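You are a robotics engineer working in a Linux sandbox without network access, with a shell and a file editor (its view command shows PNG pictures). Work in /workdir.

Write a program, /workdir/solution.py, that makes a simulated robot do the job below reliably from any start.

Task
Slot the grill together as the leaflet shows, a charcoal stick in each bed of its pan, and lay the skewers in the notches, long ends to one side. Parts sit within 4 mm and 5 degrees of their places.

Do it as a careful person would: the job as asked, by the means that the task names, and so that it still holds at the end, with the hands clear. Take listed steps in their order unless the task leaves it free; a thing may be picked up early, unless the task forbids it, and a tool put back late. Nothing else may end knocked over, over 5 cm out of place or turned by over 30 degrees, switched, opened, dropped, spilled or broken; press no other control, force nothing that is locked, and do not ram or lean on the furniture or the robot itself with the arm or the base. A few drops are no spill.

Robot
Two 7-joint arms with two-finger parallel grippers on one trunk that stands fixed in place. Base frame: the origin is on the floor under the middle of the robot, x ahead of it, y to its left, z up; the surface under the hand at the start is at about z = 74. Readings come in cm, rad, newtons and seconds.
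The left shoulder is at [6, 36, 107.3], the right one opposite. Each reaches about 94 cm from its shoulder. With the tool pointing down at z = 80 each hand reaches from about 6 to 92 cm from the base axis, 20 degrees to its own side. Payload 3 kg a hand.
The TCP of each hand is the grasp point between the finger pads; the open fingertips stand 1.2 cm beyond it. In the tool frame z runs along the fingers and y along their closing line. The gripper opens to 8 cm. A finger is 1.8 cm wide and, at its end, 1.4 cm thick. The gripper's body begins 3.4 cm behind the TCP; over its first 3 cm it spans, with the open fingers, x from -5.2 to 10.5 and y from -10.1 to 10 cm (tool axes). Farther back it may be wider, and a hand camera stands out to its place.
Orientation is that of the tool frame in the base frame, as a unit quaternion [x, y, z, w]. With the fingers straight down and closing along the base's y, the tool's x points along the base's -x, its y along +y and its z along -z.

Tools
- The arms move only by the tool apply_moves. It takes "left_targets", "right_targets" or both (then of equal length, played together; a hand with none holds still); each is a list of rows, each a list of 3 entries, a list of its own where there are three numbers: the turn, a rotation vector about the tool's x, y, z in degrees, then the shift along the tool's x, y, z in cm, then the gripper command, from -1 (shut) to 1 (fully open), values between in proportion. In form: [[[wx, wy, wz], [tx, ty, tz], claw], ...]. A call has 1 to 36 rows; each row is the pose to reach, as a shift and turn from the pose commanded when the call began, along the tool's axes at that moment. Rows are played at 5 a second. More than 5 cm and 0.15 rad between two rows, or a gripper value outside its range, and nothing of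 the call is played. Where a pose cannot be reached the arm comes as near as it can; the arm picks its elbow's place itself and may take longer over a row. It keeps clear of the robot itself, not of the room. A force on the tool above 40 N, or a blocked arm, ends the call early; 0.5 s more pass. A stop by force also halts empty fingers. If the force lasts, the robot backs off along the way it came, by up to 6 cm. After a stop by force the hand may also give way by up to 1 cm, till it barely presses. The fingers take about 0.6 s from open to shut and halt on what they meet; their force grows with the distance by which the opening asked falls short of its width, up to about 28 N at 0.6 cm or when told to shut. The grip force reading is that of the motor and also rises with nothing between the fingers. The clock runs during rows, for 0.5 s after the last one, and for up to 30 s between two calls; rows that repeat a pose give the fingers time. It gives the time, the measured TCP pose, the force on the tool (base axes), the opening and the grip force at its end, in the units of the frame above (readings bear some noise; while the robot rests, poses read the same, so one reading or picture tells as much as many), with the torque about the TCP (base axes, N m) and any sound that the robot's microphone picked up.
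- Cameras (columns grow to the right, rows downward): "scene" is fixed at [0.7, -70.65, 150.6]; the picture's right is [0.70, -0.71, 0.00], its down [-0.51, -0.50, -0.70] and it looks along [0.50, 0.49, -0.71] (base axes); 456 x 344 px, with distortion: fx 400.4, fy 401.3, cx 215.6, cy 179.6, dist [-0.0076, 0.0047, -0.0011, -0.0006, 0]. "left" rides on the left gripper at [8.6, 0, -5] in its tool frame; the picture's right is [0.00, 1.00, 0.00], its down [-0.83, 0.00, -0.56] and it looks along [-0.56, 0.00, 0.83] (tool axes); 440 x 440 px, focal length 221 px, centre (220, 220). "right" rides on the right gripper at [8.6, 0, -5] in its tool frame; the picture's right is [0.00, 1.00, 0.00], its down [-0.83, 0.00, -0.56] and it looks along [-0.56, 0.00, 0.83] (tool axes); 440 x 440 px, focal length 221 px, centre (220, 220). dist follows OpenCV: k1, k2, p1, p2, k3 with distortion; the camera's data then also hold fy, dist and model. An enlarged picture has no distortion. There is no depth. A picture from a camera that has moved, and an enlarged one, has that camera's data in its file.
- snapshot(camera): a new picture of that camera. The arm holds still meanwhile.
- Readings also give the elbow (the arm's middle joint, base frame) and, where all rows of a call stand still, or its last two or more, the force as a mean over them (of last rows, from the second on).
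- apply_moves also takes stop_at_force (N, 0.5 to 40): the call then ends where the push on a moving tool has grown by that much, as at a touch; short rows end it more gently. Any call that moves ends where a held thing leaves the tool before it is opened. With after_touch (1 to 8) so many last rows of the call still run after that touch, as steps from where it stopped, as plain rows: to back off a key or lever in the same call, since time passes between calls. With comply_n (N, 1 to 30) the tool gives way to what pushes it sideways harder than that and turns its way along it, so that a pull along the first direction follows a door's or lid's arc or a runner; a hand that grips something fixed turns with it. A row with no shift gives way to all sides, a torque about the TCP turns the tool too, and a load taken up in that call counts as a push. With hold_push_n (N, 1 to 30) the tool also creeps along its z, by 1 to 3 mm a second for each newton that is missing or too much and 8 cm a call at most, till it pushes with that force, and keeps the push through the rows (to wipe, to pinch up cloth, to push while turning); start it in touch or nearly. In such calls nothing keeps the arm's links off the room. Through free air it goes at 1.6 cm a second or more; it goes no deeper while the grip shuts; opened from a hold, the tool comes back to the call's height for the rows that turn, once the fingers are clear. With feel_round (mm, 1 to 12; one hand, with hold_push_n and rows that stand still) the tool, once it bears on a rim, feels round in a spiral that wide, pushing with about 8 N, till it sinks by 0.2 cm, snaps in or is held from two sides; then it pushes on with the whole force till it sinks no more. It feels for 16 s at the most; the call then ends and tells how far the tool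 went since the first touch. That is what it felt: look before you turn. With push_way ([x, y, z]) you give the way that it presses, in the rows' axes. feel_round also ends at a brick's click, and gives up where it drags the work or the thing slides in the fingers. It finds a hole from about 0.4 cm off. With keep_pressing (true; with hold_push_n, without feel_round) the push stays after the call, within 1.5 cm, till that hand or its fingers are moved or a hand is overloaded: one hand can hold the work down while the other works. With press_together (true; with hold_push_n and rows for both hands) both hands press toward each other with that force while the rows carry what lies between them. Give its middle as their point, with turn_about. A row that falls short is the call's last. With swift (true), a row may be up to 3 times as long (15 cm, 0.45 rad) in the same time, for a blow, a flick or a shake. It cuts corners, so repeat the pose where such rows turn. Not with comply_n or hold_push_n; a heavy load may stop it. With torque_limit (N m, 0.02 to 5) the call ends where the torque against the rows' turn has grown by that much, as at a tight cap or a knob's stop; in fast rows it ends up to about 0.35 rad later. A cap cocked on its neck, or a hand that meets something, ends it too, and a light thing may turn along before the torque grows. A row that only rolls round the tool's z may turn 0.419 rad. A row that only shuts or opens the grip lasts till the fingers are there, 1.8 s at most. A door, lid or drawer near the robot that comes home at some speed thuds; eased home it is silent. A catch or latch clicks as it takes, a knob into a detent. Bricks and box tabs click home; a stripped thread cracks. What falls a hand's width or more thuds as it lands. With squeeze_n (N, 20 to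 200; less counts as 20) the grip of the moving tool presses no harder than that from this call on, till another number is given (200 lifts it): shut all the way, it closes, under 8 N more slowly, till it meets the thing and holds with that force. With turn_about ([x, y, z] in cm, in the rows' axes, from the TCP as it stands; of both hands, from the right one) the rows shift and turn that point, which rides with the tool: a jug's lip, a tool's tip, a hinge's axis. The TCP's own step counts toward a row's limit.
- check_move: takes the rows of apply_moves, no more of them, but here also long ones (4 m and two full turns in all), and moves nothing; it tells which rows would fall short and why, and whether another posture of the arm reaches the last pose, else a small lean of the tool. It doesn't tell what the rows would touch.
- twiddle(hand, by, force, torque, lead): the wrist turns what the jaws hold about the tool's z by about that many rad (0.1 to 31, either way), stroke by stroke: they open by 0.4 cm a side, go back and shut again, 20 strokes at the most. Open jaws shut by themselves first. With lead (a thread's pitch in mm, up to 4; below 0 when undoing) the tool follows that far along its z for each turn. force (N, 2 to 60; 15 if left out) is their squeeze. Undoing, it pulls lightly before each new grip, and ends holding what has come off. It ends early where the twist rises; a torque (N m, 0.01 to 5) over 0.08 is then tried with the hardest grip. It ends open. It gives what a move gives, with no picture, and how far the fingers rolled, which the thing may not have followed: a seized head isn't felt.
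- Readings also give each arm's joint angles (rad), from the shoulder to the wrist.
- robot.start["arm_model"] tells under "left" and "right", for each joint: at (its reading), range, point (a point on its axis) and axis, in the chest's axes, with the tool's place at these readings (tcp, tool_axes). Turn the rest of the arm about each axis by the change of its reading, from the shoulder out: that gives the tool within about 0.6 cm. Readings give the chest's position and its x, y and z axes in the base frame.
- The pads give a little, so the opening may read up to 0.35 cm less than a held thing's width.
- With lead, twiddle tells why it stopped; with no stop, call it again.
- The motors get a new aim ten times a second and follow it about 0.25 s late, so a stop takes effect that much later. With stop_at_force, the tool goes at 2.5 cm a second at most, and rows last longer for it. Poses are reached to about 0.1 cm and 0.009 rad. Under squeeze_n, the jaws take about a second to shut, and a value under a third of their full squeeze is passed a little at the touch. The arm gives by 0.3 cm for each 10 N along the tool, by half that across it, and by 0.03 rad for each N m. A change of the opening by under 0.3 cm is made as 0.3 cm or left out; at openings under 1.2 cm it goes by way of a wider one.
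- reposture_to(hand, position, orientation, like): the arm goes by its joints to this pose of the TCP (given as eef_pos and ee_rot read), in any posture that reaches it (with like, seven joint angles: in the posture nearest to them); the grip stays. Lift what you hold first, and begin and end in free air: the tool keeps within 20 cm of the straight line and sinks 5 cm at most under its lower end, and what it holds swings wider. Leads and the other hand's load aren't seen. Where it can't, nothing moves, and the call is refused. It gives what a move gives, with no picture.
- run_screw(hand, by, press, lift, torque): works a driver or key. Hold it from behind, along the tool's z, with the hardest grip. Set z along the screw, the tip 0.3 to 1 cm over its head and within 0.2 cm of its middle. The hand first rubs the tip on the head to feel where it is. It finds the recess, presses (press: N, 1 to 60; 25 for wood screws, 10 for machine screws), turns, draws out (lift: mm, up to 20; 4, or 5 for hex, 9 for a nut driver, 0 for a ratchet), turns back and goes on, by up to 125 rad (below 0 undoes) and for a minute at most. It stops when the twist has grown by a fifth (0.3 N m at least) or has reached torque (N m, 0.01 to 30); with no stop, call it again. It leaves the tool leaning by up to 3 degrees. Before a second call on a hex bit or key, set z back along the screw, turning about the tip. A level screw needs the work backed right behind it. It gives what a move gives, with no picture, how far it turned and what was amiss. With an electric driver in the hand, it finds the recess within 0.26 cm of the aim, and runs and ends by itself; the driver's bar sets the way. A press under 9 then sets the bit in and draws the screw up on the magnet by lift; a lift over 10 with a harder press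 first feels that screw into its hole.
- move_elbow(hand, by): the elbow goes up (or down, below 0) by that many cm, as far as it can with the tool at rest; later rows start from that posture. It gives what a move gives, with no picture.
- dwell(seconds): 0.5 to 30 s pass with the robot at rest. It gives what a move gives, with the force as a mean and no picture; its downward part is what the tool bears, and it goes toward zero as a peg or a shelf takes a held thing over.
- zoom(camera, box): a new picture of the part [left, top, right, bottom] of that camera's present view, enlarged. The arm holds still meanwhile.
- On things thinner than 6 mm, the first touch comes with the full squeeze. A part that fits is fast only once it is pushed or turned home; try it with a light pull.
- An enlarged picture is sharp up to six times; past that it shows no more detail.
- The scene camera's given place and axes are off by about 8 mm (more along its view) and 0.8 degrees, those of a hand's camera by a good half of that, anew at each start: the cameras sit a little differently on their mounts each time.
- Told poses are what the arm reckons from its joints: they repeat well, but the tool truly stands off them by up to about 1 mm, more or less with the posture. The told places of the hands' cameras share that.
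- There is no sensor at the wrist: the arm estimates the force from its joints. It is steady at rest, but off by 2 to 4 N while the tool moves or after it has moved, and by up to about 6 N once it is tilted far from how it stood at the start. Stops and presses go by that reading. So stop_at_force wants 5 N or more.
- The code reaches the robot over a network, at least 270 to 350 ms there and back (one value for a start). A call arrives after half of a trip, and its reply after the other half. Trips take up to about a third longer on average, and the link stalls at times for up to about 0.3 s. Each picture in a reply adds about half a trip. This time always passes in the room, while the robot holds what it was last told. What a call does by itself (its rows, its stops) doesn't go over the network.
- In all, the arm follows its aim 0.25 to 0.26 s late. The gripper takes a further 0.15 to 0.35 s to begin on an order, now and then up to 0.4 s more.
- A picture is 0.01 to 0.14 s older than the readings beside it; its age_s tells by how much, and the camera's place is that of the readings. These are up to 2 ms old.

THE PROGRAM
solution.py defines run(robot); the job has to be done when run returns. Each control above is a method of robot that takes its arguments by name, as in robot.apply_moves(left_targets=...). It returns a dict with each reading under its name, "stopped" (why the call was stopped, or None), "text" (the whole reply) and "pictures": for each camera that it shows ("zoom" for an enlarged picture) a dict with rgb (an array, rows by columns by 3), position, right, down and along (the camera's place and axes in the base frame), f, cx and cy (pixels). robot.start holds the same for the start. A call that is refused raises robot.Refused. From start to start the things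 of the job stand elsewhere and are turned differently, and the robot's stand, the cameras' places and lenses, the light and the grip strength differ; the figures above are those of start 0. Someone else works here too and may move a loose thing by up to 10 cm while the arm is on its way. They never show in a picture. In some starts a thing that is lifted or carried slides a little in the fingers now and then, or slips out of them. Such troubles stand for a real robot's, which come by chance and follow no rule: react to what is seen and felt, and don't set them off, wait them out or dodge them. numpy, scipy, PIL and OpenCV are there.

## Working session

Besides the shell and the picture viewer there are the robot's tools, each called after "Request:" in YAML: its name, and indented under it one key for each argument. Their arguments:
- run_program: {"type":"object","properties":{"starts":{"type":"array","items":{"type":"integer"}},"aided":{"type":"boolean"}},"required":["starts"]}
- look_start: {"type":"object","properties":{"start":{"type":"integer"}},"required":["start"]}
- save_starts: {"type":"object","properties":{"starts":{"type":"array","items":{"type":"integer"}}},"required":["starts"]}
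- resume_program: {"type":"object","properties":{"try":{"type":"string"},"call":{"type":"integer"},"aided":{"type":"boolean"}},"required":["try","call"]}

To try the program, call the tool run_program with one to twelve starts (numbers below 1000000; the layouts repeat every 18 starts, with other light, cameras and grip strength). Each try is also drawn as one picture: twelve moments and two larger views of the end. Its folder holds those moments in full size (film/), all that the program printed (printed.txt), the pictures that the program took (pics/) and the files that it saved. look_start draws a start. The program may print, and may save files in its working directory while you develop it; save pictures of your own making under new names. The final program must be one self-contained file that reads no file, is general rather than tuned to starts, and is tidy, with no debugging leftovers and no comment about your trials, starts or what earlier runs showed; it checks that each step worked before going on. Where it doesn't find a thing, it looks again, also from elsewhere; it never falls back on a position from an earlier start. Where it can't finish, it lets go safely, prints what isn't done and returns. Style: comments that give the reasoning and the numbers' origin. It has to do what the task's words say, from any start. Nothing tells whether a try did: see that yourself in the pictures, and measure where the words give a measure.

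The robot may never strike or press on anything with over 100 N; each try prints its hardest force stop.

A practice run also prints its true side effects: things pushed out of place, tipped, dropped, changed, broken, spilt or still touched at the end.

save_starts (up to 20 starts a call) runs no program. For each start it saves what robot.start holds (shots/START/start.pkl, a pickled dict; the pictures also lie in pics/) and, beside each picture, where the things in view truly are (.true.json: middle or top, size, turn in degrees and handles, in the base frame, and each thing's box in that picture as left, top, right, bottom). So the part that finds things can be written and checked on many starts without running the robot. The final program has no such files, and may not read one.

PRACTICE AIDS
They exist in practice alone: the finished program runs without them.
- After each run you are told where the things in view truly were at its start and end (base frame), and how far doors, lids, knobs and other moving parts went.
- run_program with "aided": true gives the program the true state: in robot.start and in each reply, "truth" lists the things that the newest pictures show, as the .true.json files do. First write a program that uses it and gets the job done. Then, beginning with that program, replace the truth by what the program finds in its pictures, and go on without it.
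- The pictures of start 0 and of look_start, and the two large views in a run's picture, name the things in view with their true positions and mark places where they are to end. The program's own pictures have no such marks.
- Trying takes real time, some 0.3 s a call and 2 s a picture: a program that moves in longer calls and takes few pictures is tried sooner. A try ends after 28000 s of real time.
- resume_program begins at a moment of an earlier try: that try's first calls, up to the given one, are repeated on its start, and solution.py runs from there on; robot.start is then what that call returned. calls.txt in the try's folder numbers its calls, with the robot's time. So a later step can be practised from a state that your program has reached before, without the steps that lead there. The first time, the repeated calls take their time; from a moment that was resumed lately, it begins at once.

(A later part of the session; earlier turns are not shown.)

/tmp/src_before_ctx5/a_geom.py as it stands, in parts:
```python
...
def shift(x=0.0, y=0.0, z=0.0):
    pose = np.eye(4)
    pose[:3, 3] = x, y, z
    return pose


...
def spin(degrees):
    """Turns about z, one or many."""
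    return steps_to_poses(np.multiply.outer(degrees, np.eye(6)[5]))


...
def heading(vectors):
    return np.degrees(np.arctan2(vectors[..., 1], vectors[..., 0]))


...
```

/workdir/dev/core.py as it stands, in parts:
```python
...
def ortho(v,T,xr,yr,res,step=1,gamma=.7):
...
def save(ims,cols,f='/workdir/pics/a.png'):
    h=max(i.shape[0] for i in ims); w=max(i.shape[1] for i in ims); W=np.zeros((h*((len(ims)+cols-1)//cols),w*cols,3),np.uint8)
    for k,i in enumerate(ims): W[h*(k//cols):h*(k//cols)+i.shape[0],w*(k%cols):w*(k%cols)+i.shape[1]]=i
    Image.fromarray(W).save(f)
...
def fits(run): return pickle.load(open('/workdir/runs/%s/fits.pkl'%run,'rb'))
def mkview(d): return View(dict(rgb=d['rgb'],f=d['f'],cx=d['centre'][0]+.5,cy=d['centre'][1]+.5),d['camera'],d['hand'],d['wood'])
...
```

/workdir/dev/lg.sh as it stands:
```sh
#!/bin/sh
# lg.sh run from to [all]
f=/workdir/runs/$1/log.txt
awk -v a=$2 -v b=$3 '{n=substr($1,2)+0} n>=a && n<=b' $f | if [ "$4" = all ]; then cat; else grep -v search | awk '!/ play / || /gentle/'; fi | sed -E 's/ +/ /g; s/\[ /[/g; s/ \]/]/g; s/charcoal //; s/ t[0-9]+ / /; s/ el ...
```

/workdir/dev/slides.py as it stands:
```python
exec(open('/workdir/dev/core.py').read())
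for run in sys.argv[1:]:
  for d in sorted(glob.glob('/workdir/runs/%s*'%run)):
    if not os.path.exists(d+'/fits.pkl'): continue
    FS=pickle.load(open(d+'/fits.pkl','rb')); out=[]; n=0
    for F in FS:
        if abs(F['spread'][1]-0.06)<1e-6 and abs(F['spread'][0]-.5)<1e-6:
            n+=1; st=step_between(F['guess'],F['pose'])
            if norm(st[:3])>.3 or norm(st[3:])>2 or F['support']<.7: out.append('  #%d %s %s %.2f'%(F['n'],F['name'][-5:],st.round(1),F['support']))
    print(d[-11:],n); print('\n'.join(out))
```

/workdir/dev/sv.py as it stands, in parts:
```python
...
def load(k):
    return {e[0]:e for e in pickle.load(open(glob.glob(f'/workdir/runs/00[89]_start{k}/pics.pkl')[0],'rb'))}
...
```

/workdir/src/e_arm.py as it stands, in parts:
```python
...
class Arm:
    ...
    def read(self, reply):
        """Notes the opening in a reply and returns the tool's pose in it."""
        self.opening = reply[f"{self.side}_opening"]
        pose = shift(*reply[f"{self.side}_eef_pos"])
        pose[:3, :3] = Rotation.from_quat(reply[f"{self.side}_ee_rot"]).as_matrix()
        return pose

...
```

View /workdir/pics/a.png

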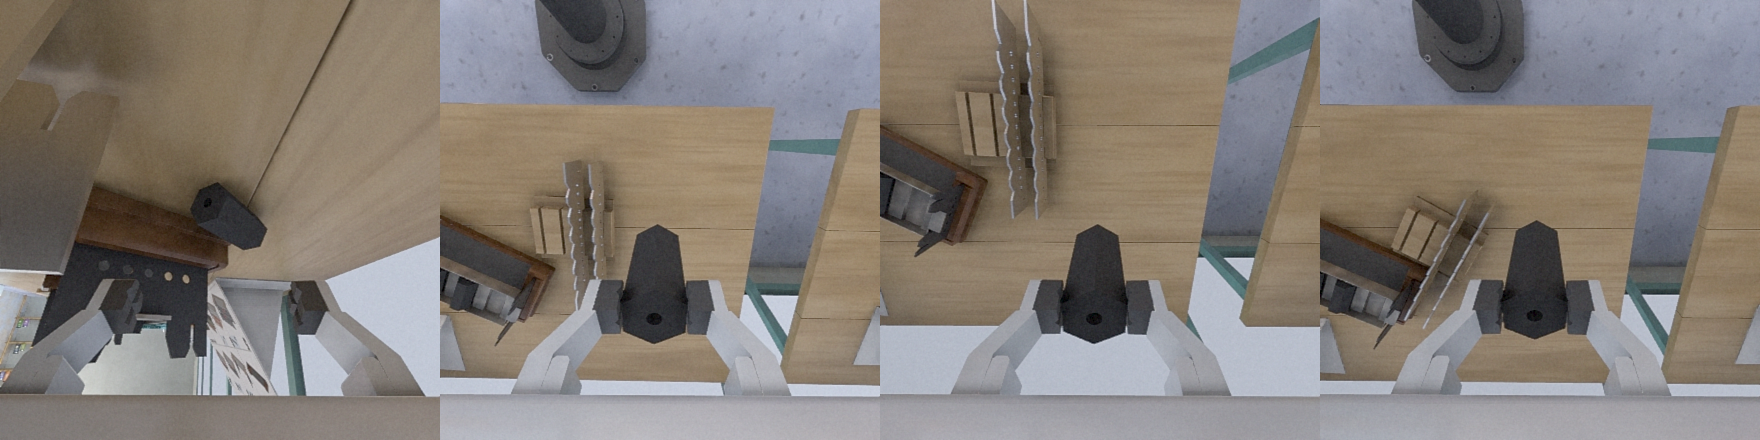

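```bash
cd /workdir && dev/lg.sh 017_start3 250 255 all | cut -c1-120; dev/lg.sh 017_start3 272 275 | grep -E "fit skewer|PLAN" | tail -12 | cut -c1-140; echo ======; dev/lg.sh 017_start20 251 258 all | cut -c1-150;  dev/lg.sh 017_start20 276 404 | grep -E "PLAN|TROUB|REPLY" | cut -c1-150
```

```text
#250 play r 3 [64.57 -29.92 82.54] y92.7 off 0.10 0.4 op 2.57 F [1.0, -1.4, -1.1] 
#251 play r 18 [64.57 -29.84 76.54] y92.7 off 0.10 0.4 op 2.57 F [-0.3, -1.0, -1.6]
#252 play r 2 [64.57 -29.84 76.54] y92.7 off 0.10 0.4 op 0.7 F [-0.3, -1.0, -1.7] 
#253 play r 4 [64.57 -29.84 80.54] y92.7 off 0.11 0.4 op 0.7 F [0.8, -0.5, -2.6] 
#254 REPLY stopped in row 5 (right hand): the held thing left the tool; the commanded pose is now the measured one []
#254 play r 6 [64.57 -29.84 90.54] y92.7 off 1.99 0.4 op 0.0 F [1.1, -1.7, -2.1] 
#254 TROUBLE the skewer slipped out of the fingers
#255 play r 2 [64.65 -29.81 88.55] y92.6 off 0.01 0.0 op 0.0 F [1.6, -1.5, -2.2] 
#274 fit skewer 8 [59.99 -23.57 76.2] y-87.3 step [0.02 -0.01 0.15 0 -0.28 -0.04] sup 0.86 err [-0.06 0.18 0.12]
#274 fit skewer 8 [60.02 -23.57 76.07] y-87.3 step [0.02 0.02 0.02 0 -0.27 -0.01] sup 0.83 err [-0.03 0.18 -0.01]
#274 fit skewer 8 [42.24 -31.85 75.04] y80.4 step [-0.03 0 -0.01 0. -1.8 0.02] sup 0.78 err [0.07 -0.05 -0.06]
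#274 fit skewer 8 [42.24 -31.83 75.05] y80.4 step [-0.01 0. 0. 0 -0.22 -0.04] sup 0.78 err [0.07 -0.02 -0.13]
#274 fit skewer 8 [68.57 -23.21 76.18] y-87.3 step [-0.05 -0.02 0.13 0. -0.58 0.01] sup 0.84 err [-0.08 0.14 0.12]
#274 fit skewer 8 [68.61 -23.25 76.07] y-87.2 step [-0.02 0.02 0.02 0. -0.34 0.11] sup 0.85 err [-0.03 0.11 -0.02]
#274 fit skewer 8 [72.9 -23.2 76.13] y-87.6 step [0.03 -0.02 0.08 0 -1.11 -0.01] sup 0.76 err [4.23 0.15 0.1]
#274 fit skewer 8 [72.93 -23.19 76.06] y-87.3 step [0.01 0.02 0.01 0. -0.38 0.27] sup 0.76 err [4.28 0.17 -0.02]
#274 fit skewer 8 [62.82 13.98 87.54] y179.5 step [-0.07 0.08 -0.15 -0.01 -1.32 0.2] sup 0.90 err [-0.03 0.11 -0.05]
#274 fit skewer 8 [64.37 -23.74 76.2] y-87.2 step [0.23 -0.28 0.15 0 -0.59 -0.41] sup 0.85 err [-0.07 0.01 0.13]
#274 fit skewer 8 [64.44 -23.63 76.06] y-87.2 step [0.13 -0.21 0.01 0 -0.25 -0.37] sup 0.77 err [0 0.12 -0.03]
#274 PLAN right skewer cost 0.9 from [55.7 -23.85 76.19] y-87.3 to [62.72 10.62 87.57] y179.0 grip [-6.3 0. -0.4 0. 0. 0.] 0.1s
======
#251 fit skewer 1 [64.7 -2.28 87.47] y-174.4 step [0.1 -0.05 -0.37 0.21 -0.14 0.07] sup 0.90 err [0.16 -3.48 -0.11]
#251 PLAN right skewer cost 1.0 from [69.83 -38.83 76.13] y-95.0 to [64.99 -5.65 87.69] y-174.4 grip [-6.3 0. -0.4 0. 0. 0.] 0.1s
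#252 play r 29 [67.1 -22.73 94.45] y-134.6 off 0.16 0.3 op 2.64 F [0.9, -0.7, -0.6] 
#253 play r 29 [69.28 -45.09 92.] y85.0 off 0.18 0.6 op 2.64 F [1.1, -0.9, -1.5] 
#254 play r 5 [69.28 -45.09 84.54] y85.0 off 0.12 0.2 op 2.64 F [1.2, -0.3, -1.2] 
#255 fit skewer 1 [69.77 -38.83 76.12] y-95.2 step [0. -0.07 0.07 0. 0.3 -0.14] sup 0.91 err [0.08 -0.06 0.01]
#256 play r 3 [69.2 -45.13 82.49] y84.8 off 0.16 0.2 op 2.64 F [0.9, -0.6, -0.3] 
#257 REPLY stopped in row 15 (right hand): the force on the tool changed by as much as was asked; the commanded pose now lies on the row's line, as fa
#257 play r 17 [69.2 -45.1 76.49] y84.8 off 1.04 0.3 op 2.64 F [-0.4, -0.7, 1.2]
#257 TROUBLE the hand met something on its way to the skewer
#258 play r 3 [69.27 -45.17 80.02] y84.8 off 0.15 0.2 op 2.64 F [2.2, 0.0, -0.9] 
#276 PLAN right skewer cost 0.3 from [72.54 -40.03 76.16] y-95.0 to [64.94 -5.63 87.61] y-174.4 grip [-6.3 0. -0.4 0. 0. 0.] 0.2s
#293 PLAN right skewer cost 0.0 from [65.26 -5.67 87.] y-174.5 to [65. -5.65 87.67] y-174.4 grip [-6.3 0. -0.4 0. 0. 0.] 0.1s
#307 PLAN left skewer cost 0.0 from [64.97 -5.7 86.99] y-174.5 to [64.99 -5.65 87.68] y-174.4 grip [-6.3 0. -0.4 0. 0. 0.] 0.1s
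#323 PLAN left skewer cost 0.0 from [64.9 -5.64 86.91] y-174.5 to [64.91 -5.65 87.58] y-174.4 grip [-6.3 0. -0.4 0. 0. 0.] 0.2s
#337 PLAN right skewer cost 1.1 from [65.52 -38.41 76.11] y-95.2 to [65.23 -9.03 87.59] y-174.4 grip [-6.3 0. -0.4 0. 0. 0.] 0.1s
#352 REPLY stopped in row 10 (right hand): the force on the tool changed by as much as was asked; the commanded pose now lies on the row's line, as fa
#366 PLAN right skewer cost 0.7 from [65.85 -9.04 86.81] y-174.6 to [65.3 -9.02 87.66] y-174.4 grip [-7.5 0. -0.4 0. 0. 0.] 0.1s
#380 PLAN right skewer cost 1.2 from [56.96 -37.63 76.07] y-95.1 to [65.28 -9.03 87.64] y-174.4 grip [-6.3 0. -0.4 0. 0. 0.] 0.1s
#394 REPLY stopped in row 10 (right hand): the force on the tool changed by as much as was asked; the commanded pose now lies on the row's line, as fa
#398 REPLY stopped in row 11 (right hand): the force on the tool changed by as much as was asked; the commanded pose now lies on the row's line, as fa
#402 REPLY stopped in row 11 (right hand): the force on the tool changed by as much as was asked; the commanded pose now lies on the row's line, as fa
#403 TROUBLE the skewer does not go home
```

```bash
cd /workdir && dev/lg.sh 017_start20 276 308 | grep -vE "fit (stick|leaf|plate|pan|skewer board|base 8|skewer 8)" | cut -c1-140; dev/lg.sh 017_start20 274 276 | grep -E "fit skewer 8" | cut -c1-140; python - <<'EOF'
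exec(open('/workdir/dev/core.py').read())
st,calls=pickle.load(open('/workdir/runs/017_start20/rec.pkl','rb'))
ims=[]
for n in (255,278,286,293):
    for m in range(n,n+6):
        name,kw,r=calls[m-1]
        if name in('snapshot',) and 'right' in r['pictures']:
            ims.append(r['pictures']['right']['rgb']); print(m,[(t['centre'],t['yaw']) for t in r['truth'] if 'skewer' in t['name'] and t['centre'][0]>63]); break
save([(255*(np.array(i)/255.)**.7).astype(np.uint8) for i in ims[:4]],4)
EOF
```

```text
#276 PLAN right skewer cost 0.3 from [72.54 -40.03 76.16] y-95.0 to [64.94 -5.63 87.61] y-174.4 grip [-6.3 0. -0.4 0. 0. 0.] 0.2s
#279 fit skewer 1 [72.52 -40.09 76.11] y-95.0 step [0.06 -0.02 0.06 0. 0.49 -0.05] sup 0.89 err [0.15 -0.12 -0.02]
#281 play r 18 [71.97 -46.36 76.46] y85.0 off 0.15 0.2 op 2.56 F [2.3, -0.5, -0.2]
#287 fit base 1 [65.34 -9.04 74.03] y-84.4 step [0.03 0.06 0.03 0.02 0. 0.01] sup 0.83 err [0.14 -0.04 0.03]
#287 fit skewer 1 [64.82 -5.75 90.91] y-174.9 step [0.41 0.06 -0.82 -0.01 -2.96 -0.28] sup 0.82 err [-0.31 -0.13 -0.53]
#289 play r 11 [59.08 -6.21 88.61] y5.9 off 0.19 0.4 op 0.6 F [0.4, -0.4, -1.2]
#290 fit skewer 1 [64.77 -5.71 87.78] y-174.3 step [0.15 0 -0.01 0.31 0.15 0.03] sup 0.80 err [-0.46 -0.12 -0.62]
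#293 fit skewer 1 [65.23 -5.66 87.37] y-174.4 step [-0.31 0 -0.42 0.31 -0.22 -0.07] sup 0.73 err [0 -0.06 -0.21]
#293 fit skewer 1 [65.26 -5.67 87.] y-174.5 step [-0.34 0.01 -0.78 0.3 -2.16 -0.12] sup 0.92 err [0.02 -0.07 -0.47]
#293 PLAN right skewer cost 0.0 from [65.26 -5.67 87.] y-174.5 to [65. -5.65 87.67] y-174.4 grip [-6.3 0. -0.4 0. 0. 0.] 0.1s
#295 fit skewer 1 [65.19 -5.68 86.98] y-174.5 step [0.06 0.01 -0.03 0 0.18 -0.02] sup 0.93 err [-0.04 -0.08 -0.5]
#297 play r 17 [58.94 -6.28 87.61] y5.5 off 0.06 0.2 op 2.6 F [0.3, -1.1, -0.6]
#301 fit base 1 [65.33 -9.03 74.04] y-84.4 step [-0.01 -0.01 0.04 0.01 0. -0.01] sup 0.84 err [0.13 -0.03 0.04]
#301 fit skewer 1 [64.63 -5.77 91.65] y-174.4 step [0.49 0.03 -0.19 -0.03 0.13 -0.03] sup 0.76 err [-0.31 -0.08 -0.55]
#301 fit skewer 1 [65.2 -5.71 91.65] y-174.3 step [-0.08 0.03 -0.18 -0.03 -0.77 0.03] sup 0.75 err [0.27 -0.03 -0.49]
#303 play r 13 [58.72 -6.26 88.11] y5.6 off 0.07 0.3 op 0.64 F [-0.4, -0.6, -0.6]
#304 fit skewer 1 [64.43 -5.71 87.64] y-174.4 step [0.69 0.03 -0.17 -0.05 0.46 0.01] sup 0.85 err [-0.5 -0.11 -0.59]
#307 fit skewer 1 [64.99 -5.68 87.36] y-174.4 step [0.13 0.06 -0.45 -0.05 -0.53 0.05] sup 0.78 err [-0.04 0.01 -0.22]
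#307 fit skewer 1 [64.97 -5.7 86.99] y-174.5 step [0.16 0.07 -0.82 -0.05 -2.25 -0.01] sup 0.92 err [-0.06 0. -0.49]
#307 PLAN left skewer cost 0.0 from [64.97 -5.7 86.99] y-174.5 to [64.99 -5.65 87.68] y-174.4 grip [-6.3 0. -0.4 0. 0. 0.] 0.1s
#276 fit skewer 8 [56.95 -37.61 76.13] y-95.1 step [-0.02 -0.03 0.08 0. -0.38 0.01] sup 0.91 err [0.07 -0.05 0.05]
#276 fit skewer 8 [56.96 -37.63 76.07] y-95.1 step [0 -0.02 0.02 0 -0.19 -0.01] sup 0.91 err [0.08 -0.06 -0.02]
#276 fit skewer 8 [42.26 -41.37 75.09] y87.9 step [0.03 0 0.04 0. -0.25 0.19] sup 0.87 err [0.17 -0.02 0.01]
#276 fit skewer 8 [42.25 -41.4 75.06] y87.8 step [0.01 0. 0.01 0. -0.12 0.13] sup 0.86 err [0.17 -0.05 -0.04]
#276 fit skewer 8 [71.55 -39.26 76.02] y-92.6 step [0.27 1.81 -0.03 -0.1 4.35 2.51] sup 0.61 err [-0.7 0.7 -0.32]
#276 fit skewer 8 [69.81 -38.79 76.05] y-95.3 step [-0.04 0.04 0. 0. 0.02 -0.1] sup 0.31 err [-2.58 1.17 -0.05]
#276 fit skewer 8 [61.23 -38.01 76.15] y-95.1 step [0 -0.03 0.1 0 -0.2 -0.01] sup 0.81 err [0.15 -0.05 0.06]
#276 fit skewer 8 [61.25 -38.03 76.06] y-95.1 step [0.02 -0.01 0.01 0 -0.14 -0.04] sup 0.80 err [0.17 -0.07 -0.03]
#276 fit skewer 8 [65.52 -38.41 76.11] y-95.2 step [0. -0.02 0.06 0 -0.88 -0.11] sup 0.81 err [0.14 -0.05 0.06]
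#276 fit skewer 8 [65.54 -38.42 76.06] y-95.1 step [0.01 0 0.01 0. -0.3 0.] sup 0.78 err [0.16 -0.06 -0.02]
#276 fit skewer 8 [64.6 1.15 87.54] y-174.4 step [-0.09 0.03 0.12 -0.01 -0.11 -0.12] sup 0.87 err [0.06 -0.06 -0.05]
#276 fit skewer 8 [64.76 -2.28 87.57] y-174.4 step [-0.11 0.03 0.18 -0.01 0.07 -0.02] sup 0.92 err [0.23 -3.48 -0.02]
#276 fit skewer 8 [72.54 -40.03 76.16] y-95.0 step [-0.01 -0.37 0.11 0. -0.03 1.35] sup 0.77 err [0.17 -0.07 0.07]
#276 fit skewer 8 [72.68 -40.09 76.04] y-95.7 step [0.04 -0.23 -0.01 0. -0.2 0.56] sup 0.72 err [0.26 -0.12 -0.05]
255 [([65.1, -41.5, 76.1], -5.0), ([69.4, -41.9, 76.1], -5.0)]
279 [([65.1, -41.5, 76.1], -5.0), ([72.1, -43.1, 76.1], -5.0)]
287 [([65.1, -41.5, 76.1], -5.0)]
293 [([65.1, -41.5, 76.1], -5.0)]
```

View /workdir/pics/a.png

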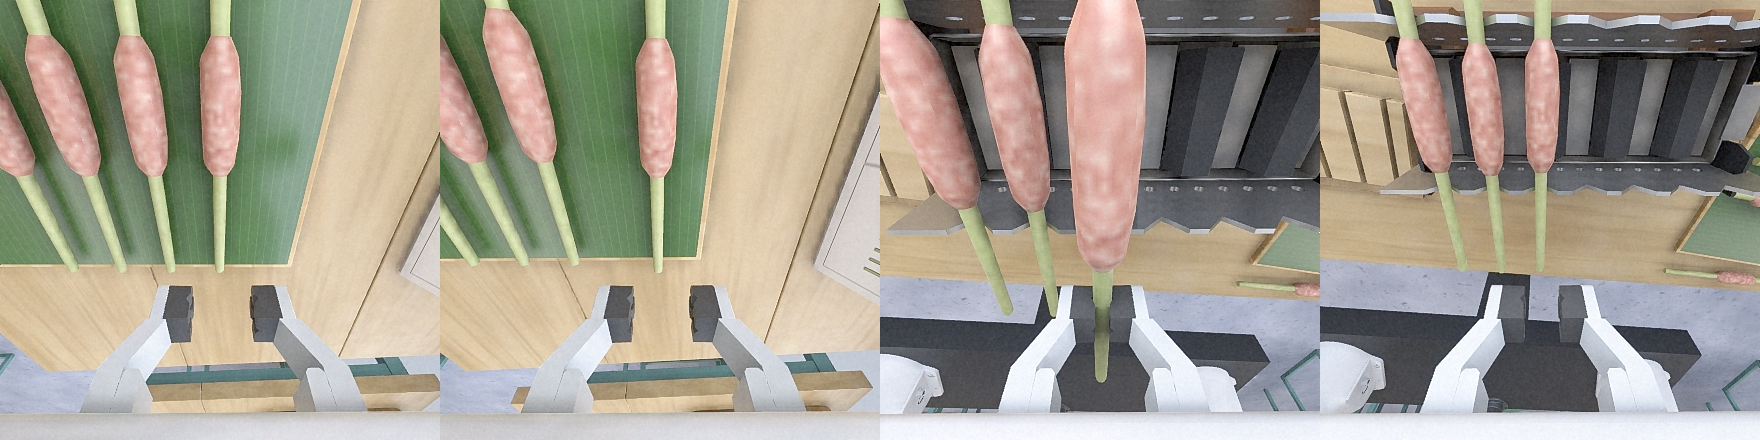

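```bash
cd /workdir && dev/lg.sh 017_start20 337 380 | cut -c1-140; python dev/slides.py 017 2>&1 | tail -20
```

```text
#337 fit skewer 1 [64.98 -5.66 87.23] y-174.6 step [-0.02 0.06 -0.4 -0.2 -0.67 -0.4] sup 0.81 err [-0.06 -0.05 -0.34]
#337 PLAN right skewer cost 1.1 from [65.52 -38.41 76.11] y-95.2 to [65.23 -9.03 87.59] y-174.4 grip [-6.3 0. -0.4 0. 0. 0.] 0.1s
#342 fit skewer 1 [65.51 -38.41 76.12] y-95.1 step [0. -0.01 0.07 0 0.22 0.05] sup 0.92 err [0.13 -0.05 0.01]
#344 play r 17 [64.95 -44.69 76.5] y84.9 off 0.14 0.4 op 2.64 F [0.9, -0.2, -0.8]
#350 fit base 1 [65.33 -9.02 74.07] y-84.4 step [0. 0.08 0.07 0.02 0 0.] sup 0.81 err [0.12 -0.02 0.07]
#350 fit skewer 1 [64.8 -9.09 90.72] y-174.9 step [0.78 0.05 -1.1 0.22 -0.78 -0.18] sup 0.66 err [-0.64 -0.07 -0.73]
#350 fit skewer 1 [65.05 -9.08 90.6] y-174.9 step [0.53 0.06 -1.21 0.22 -0.61 -0.18] sup 0.78 err [-0.39 -0.05 -0.86]
#352 REPLY stopped in row 10 (right hand): the force on the tool changed by as much as was asked; the commanded pose now lies on the row's l
#352 play r 10 [59.8 -9.53 89.16] y5.8 off 0.28 0.3 op 0.64 F [0.5, 0.1, 0.7]
#353 fit skewer 1 [65.33 -8.95 88.06] y-174.1 step [0.05 0.01 -0.09 0.04 -2.03 -0.02] sup 0.68 err [-0.6 -0.17 -0.74]
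#353 fit skewer 1 [65.37 -8.94 88.07] y-174.1 step [0.01 0.01 -0.08 0.04 -2.2 0.01] sup 0.67 err [-0.56 -0.17 -0.72]
#355 fit base 1 [65.32 -9.02 74.04] y-84.4 step [-0.01 0 0.04 0.01 0.01 0.01] sup 0.84 err [0.12 -0.02 0.04]
#355 fit skewer 1 [65.3 -9.12 90.6] y-174.6 step [0.05 0.01 -0.1 0.06 -2.06 -0.05] sup 0.69 err [-0.63 -0.11 -0.77]
#355 fit skewer 1 [65.39 -9.1 90.62] y-174.6 step [-0.04 0.01 -0.07 0.06 -2.22 0.01] sup 0.67 err [-0.55 -0.1 -0.74]
#357 play r 10 [59.8 -9.53 89.13] y5.8 off 0.28 0.5 op 0.64 F [0.9, -1.6, 3.4]
#358 fit skewer 1 [65.47 -9.02 88.06] y-174.6 step [0.01 0.01 -0.07 -0.02 -2.1 0.03] sup 0.66 err [-0.57 -0.11 -0.74]
#358 fit skewer 1 [65.48 -9.01 88.05] y-174.6 step [0. 0.01 -0.07 -0.02 -2.21 0.04] sup 0.62 err [-0.56 -0.11 -0.74]
#360 fit base 1 [65.31 -9.02 74.02] y-84.4 step [0. -0.01 0.02 0.04 0.01 0.] sup 0.81 err [0.11 -0.02 0.02]
#360 fit skewer 1 [65.33 -9.04 90.35] y-174.2 step [-0.02 0.01 -0.07 0.12 -2.13 0.02] sup 0.66 err [-0.6 -0.16 -0.7]
#360 fit skewer 1 [65.15 -9.07 90.34] y-174.3 step [0.17 0.01 -0.09 0.12 0.13 -0.02] sup 0.75 err [-0.78 -0.18 -0.85]
#362 play r 9 [59.78 -9.53 89.11] y5.8 off 0.16 0.3 op 0.64 F [0.7, -0.5, 0.0]
#363 fit skewer 1 [65.23 -9. 87.68] y-174.2 step [0.06 0. -0.06 0.12 -1.44 0.06] sup 0.74 err [-0.7 -0.12 -0.75]
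#363 fit skewer 1 [65.25 -9. 87.67] y-174.2 step [0.04 0. -0.07 0.12 -2.03 0.05] sup 0.69 err [-0.69 -0.12 -0.73]
#366 fit skewer 1 [65.84 -9. 87.38] y-174.4 step [-0.55 0.06 -0.37 0.12 -0.27 -0.2] sup 0.75 err [-0.09 0 -0.22]
#366 fit skewer 1 [65.85 -9.04 86.81] y-174.6 step [-0.55 0.1 -0.93 0.11 -3.13 -0.4] sup 0.95 err [-0.08 -0.03 -0.63]
#366 PLAN right skewer cost 0.7 from [65.85 -9.04 86.81] y-174.6 to [65.3 -9.02 87.66] y-174.4 grip [-7.5 0. -0.4 0. 0. 0.] 0.1s
#368 fit skewer 1 [65.76 -9.03 86.75] y-174.7 step [0.09 -0.01 -0.07 0 -0.11 -0.] sup 0.86 err [-0.17 -0.03 -0.69]
#370 play r 17 [58.32 -9.73 87.54] y5.3 off 0.06 0.1 op 2.64 F [0.2, -0.4, -0.3]
#374 fit base 1 [65.28 -9.03 74.] y-84.4 step [0.01 -0.03 0 -0.01 0. 0.01] sup 0.87 err [0.08 -0.03 -0.]
#374 fit skewer 1 [64.95 -9.16 91.89] y-174.3 step [0.49 0.07 0.06 -0.18 0.99 -0.19] sup 0.72 err [-0.49 -0.17 -0.66]
#374 fit skewer 1 [65.43 -9.11 91.91] y-174.4 step [0. 0.06 0.08 -0.18 0.72 -0.29] sup 0.77 err [0 -0.11 -0.63]
#376 play r 13 [57.82 -9.77 88.07] y5.6 off 0.07 0.5 op 0.6 F [0.8, 0.2, -1.0]
#377 fit skewer 1 [64.91 -9.15 87.87] y-175.0 step [0.51 0.07 0.06 0.18 0.93 -0.34] sup 0.76 err [-0.53 -0.13 -0.69]
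#377 fit skewer 1 [64.86 -9.15 87.85] y-174.9 step [0.55 0.07 0.05 0.18 1.52 -0.27] sup 0.77 err [-0.57 -0.13 -0.74]
#380 fit skewer 1 [65.42 -9. 87.26] y-174.4 step [-0.01 -0.03 -0.55 0.17 1.61 0.2] sup 0.70 err [-0.01 -0.01 -0.44]
#380 fit skewer 1 [65.12 -9.06 86.47] y-174.6 step [0.29 0. -1.33 0.18 2.47 -0.] sup 0.92 err [-0.31 -0.05 -1.27]
#380 PLAN right skewer cost 1.2 from [56.96 -37.63 76.07] y-95.1 to [65.28 -9.03 87.64] y-174.4 grip [-6.3 0. -0.4 0. 0. 0.] 0.1s
  #285 kewer [-0.   0.  -0.8  0.1 -5.2 -0.2] 0.80
  #303 kewer [-0.   0.1 -0.9 -0.1 -3.  -0.4] 0.64
  #321 kewer [ 0.   0.  -0.6  0.3 -4.8 -0.1] 0.84
  #339 kewer [ 0.1  0.1 -0.5 -0.1 -2.5 -0.3] 0.85
  #342 kewer [ 0.4  0.  -0.5  0.2 -1.2  0. ] 0.80
  #357 kewer [-0.   0.1 -0.9  0.3 -3.2 -0.4] 0.68
  #360 kewer [ 0.6  0.  -0.1 -0.2  0.7 -0.1] 0.71
  #391 kewer [-0.1  0.1 -0.4  0.3 -2.2 -0.4] 0.75
  #394 kewer [ 0.2  0.1 -0.3 -0.1 -1.6 -0.3] 0.70
/017_start6 10
  #58 plate [-0.  -0.1 -0.4 -0.   0.4 -0.1] 0.95
  #81 plate [ 0.1  0.1 -0.4 -0.4 -0.7 -0.2] 0.96
/017_start9 30
  #155 stick [ 0.5 -0.  -0.1 -0.1 -2.1 -0.1] 0.91
  #270 kewer [ 0.1  0.  -0.4  0.  -1.7 -0. ] 0.83
  #273 kewer [ 0.1  0.1 -0.4  0.1 -1.3 -0.1] 0.78
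  #324 kewer [ 0.2  0.  -0.4  0.1 -1.6 -0. ] 0.79
  #327 kewer [ 0.3  0.1 -0.4 -0.1 -1.5 -0.2] 0.81
  #342 kewer [ 0.1  0.1 -0.5 -0.1 -2.3 -0.1] 0.82
  #345 kewer [ 0.2  0.1 -0.5 -0.1 -1.6 -0.1] 0.80
```

```bash
cd /workdir && for r in runs/01[2-7]_start*; do [ -f $r/log.txt ] && { n=$(grep -c PLAN $r/log.txt); echo "$(basename $r) plans=$n $(grep -E 'left the tool' $r/log.txt | cut -d' ' -f1,2 | tr '\n' ' ')"; }; done; dev/lg.sh 016_start6 87 135 all | grep -E "play|REPLY|TROUB" | cut -c1-110 | head -40
```

```text
012_start10 plans=8 
012_start12 plans=18 
012_start2 plans=4 
012_start3 plans=7 
016_start1 plans=23 
016_start15 plans=2 
016_start17 plans=24 
016_start3 plans=7 
016_start6 plans=11 #151 t381 
016_start9 plans=8 
017_start15 plans=23 
017_start18 plans=21 
017_start20 plans=32 
017_start3 plans=21 #254 t643 
017_start6 plans=12 #119 t294 
017_start9 plans=19 
#88 play l 2 [76.41 0.79 83.86] y-28.8 off 0.07 0.1 op 1.48 F [-2.2, -0.4, -0.1] 
#89 play l 5 [76.4 0.72 91.85] y-28.8 off 0.09 0.1 op 1.48 F [-0.6, 0.7, -0.7] 
#92 play l 20 [62.89 43.78 100.04] y53.1 off 0.26 0.5 op 1.48 F [-0.3, -2.4, -1.4] 
#93 play l 20 [32.75 60.25 108.27] y135.0 off 0.17 0.3 op 1.48 F [1.2, -0.4, -1.3] 
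#94 play r 10 [45.02 -13.38 92.] y-94.1 off 0.16 0.2 op 1.98 F [-0.6, 1.3, 0.9] 
#95 play r 5 [45.02 -13.38 84.3] y-94.1 off 0.07 0.3 op 1.98 F [0.7, -0.2, 0.8] 
#97 play r 3 [45.09 -13.39 82.5] y-94.0 off 0.04 0.3 op 1.98 F [0.0, 0.4, 1.2] 
#98 play r 18 [45.09 -13.39 76.5] y-94.0 off 0.13 0.2 op 1.98 F [-0.1, -0.1, 0.8]
#99 play r 2 [45.09 -13.39 76.5] y-94.0 off 0.12 0.2 op 0.28 F [0.0, -0.1, 0.9] 
#100 play r 3 [45.09 -13.39 79.] y-94.0 off 0.16 0.4 op 0.28 F [0.0, 0.5, -2.3] 
#101 play r 7 [45.04 -13.29 91.39] y-94.1 off 0.11 0.0 op 0.28 F [0.2, -0.6, -1.9] 
#102 play r 10 [67.02 -8.2 91.39] y-118.9 off 0.05 0.6 op 0.28 F [0.2, 0.4, -1.2] 
#103 play r 3 [67.02 -8.2 90.52] y-118.9 off 0.07 0.4 op 0.28 F [0.3, 0.8, -0.6] 
#105 play r 3 [68.17 -8.95 90.68] y-118.8 off 0.12 0.4 op 0.28 F [0.0, 0.3, -2.2] 
#106 REPLY stopped in row 15 (right hand): the force on the tool changed by as much as was asked; the commande
#106 play r 22 [68.17 -8.95 83.01] y-118.8 off 2.79 0.7 op 0.28 F [-0.6, 0.3, 0.2]
#107 play r 4 [68.17 -8.95 90.68] y-118.8 off 0.13 0.9 op 0.28 F [1.1, 0.2, -2.6] 
#109 play r 3 [69.31 -9.51 90.7] y-119.0 off 0.10 0.2 op 0.28 F [0.0, 0.6, -3.2] 
#110 REPLY stopped in row 15 (right hand): the force on the tool changed by as much as was asked; the commande
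#110 play r 22 [69.31 -9.51 83.03] y-119.0 off 2.86 0.1 op 0.28 F [-0.9, 0.3, -0.8]
#111 play r 4 [69.31 -9.51 90.7] y-119.0 off 0.16 0.5 op 0.28 F [-0.5, 0.3, -2.9] 
#113 play r 3 [70.47 -10.25 90.92] y-118.8 off 0.22 0.2 op 0.28 F [-0.1, 0.8, -2.1] 
#114 REPLY stopped in row 16 (right hand): the force on the tool changed by as much as was asked; the commande
#114 play r 22 [70.47 -10.25 83.02] y-118.8 off 2.86 0.5 op 0.28 F [0.2, 0.0, -1.3]
#115 play r 4 [70.47 -10.25 90.92] y-118.8 off 0.05 0.3 op 0.28 F [-0.2, -0.1, -2.5] 
#115 TROUBLE the pan does not go home
#116 play r 2 [70.47 -10.25 90.92] y-118.8 off 0.03 0.3 op 0.28 F [-0.5, 0.0, -2.6] 
#117 play r 3 [70.47 -10.25 92.92] y-118.8 off 0.09 0.2 op 0.28 F [0.8, 0.3, -2.1] 
#118 play r 31 [32.75 -60.25 108.27] y-135.0 off 0.44 0.5 op 0.28 F [0.6, 0.5, -2.3] 
#119 play l 16 [51.01 30. 109.94] y180.0 off 0.08 0.3 op 1.48 F [-1.3, 0.6, 0.7] 
#121 play l 9 [71.01 28. 109.94] y180.0 off 0.14 0.4 op 7.96 F [-1.6, 0.9, 1.1] 
#123 play l 12 [58.37 2. 109.36] y-180.0 off 0.14 0.2 op 7.96 F [-0.8, 0.8, 0.2] 
#125 play l 31 [32.75 60.25 108.27] y135.0 off 0.26 0.3 op 7.96 F [-0.4, -0.7, 1.4] 
#127 play r 16 [51.01 -30. 109.94] y-180.0 off 0.26 0.3 op 0.28 F [-0.6, 0.8, -2.3] 
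#129 play r 9 [71.01 -28. 109.94] y-180.0 off 0.21 0.2 op 0.28 F [-1.2, -0.4, -2.7] 
#131 play r 12 [58.37 -2. 109.36] y180.0 off 0.18 0.4 op 0.28 F [-0.1, 0.9, -3.0] 
#133 play r 31 [32.75 -60.25 108.27] y-135.0 off 0.32 0.4 op 0.28 F [-0.2, -0.3, -3.1] 
#135 play l 13 [59.35 51.35 106.83] y140.0 off 0.10 0.2 op 7.96 F [-0.9, 1.1, 0.0] 
```

```bash
cd /workdir && sed -n 60,100p dev/core.py | cut -c1-200; python - <<'EOF'
exec(open('/workdir/dev/core.py').read())
ims=[]
for run in ('017_start20','017_start3'):
    F=fits(run); seen=set()
    for f in F:
        if f['name']=='skewer' and len(f['views'])==1 and f['pose'][2,3]<77 and f['n'] not in seen:
            seen.add(f['n']); v=mkview(f['views'][0])
            p=f['pose']; p=shift(*p[:2,3],round(p[2,3])+0.08)@spin(heading(p[:3,0]))
            ims.append(ortho(v,p,(-7,13.5),(-1.5,1.5),0.025,step=1))
save(ims[:16],2)
EOF
```

```text
if 'Arm' not in globals():
    class Arm: pass
NOTES=[]
def note(*a): NOTES.append(a)
def svall(k,tags='ABC'):
    V=svviews(k,tags)
    for h in 'lr':
        w=wood_colour([V[t+h] for t in tags])
        for t in tags: V[t+h].wood=w
    return V
def lp(f):
    j=json.load(open(f[:-4]+'.json')); j['rgb']=np.array(Image.open(f).convert('RGB')); return j
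SH={s.name:s for s in (BASE,END_PLATE,SIDE_PLATE,PAN,STICK,SKEWER,HOLDER,TRAY,LEAFLET)}
def fits(run): return pickle.load(open('/workdir/runs/%s/fits.pkl'%run,'rb'))
def mkview(d): return View(dict(rgb=d['rgb'],f=d['f'],cx=d['centre'][0]+.5,cy=d['centre'][1]+.5),d['camera'],d['hand'],d['wood'])
def showfit(F,k=2,i=0,pose=None):
    v=mkview(F['views'][i]); s=SH[F['name']]; p=F['pose'] if pose is None else pose
    im=overlay(v,[(s,p)],join([F['others'],p@s.core]),k); cv2.putText(im,'#%d %s %.2f'%(F['n'],F['name'],F['support']),(5,18),0,.6,(255,255,0),2); return im
def find(FS,n,name): return next(F for F in FS if F['n']==n and name in F['name'])
```

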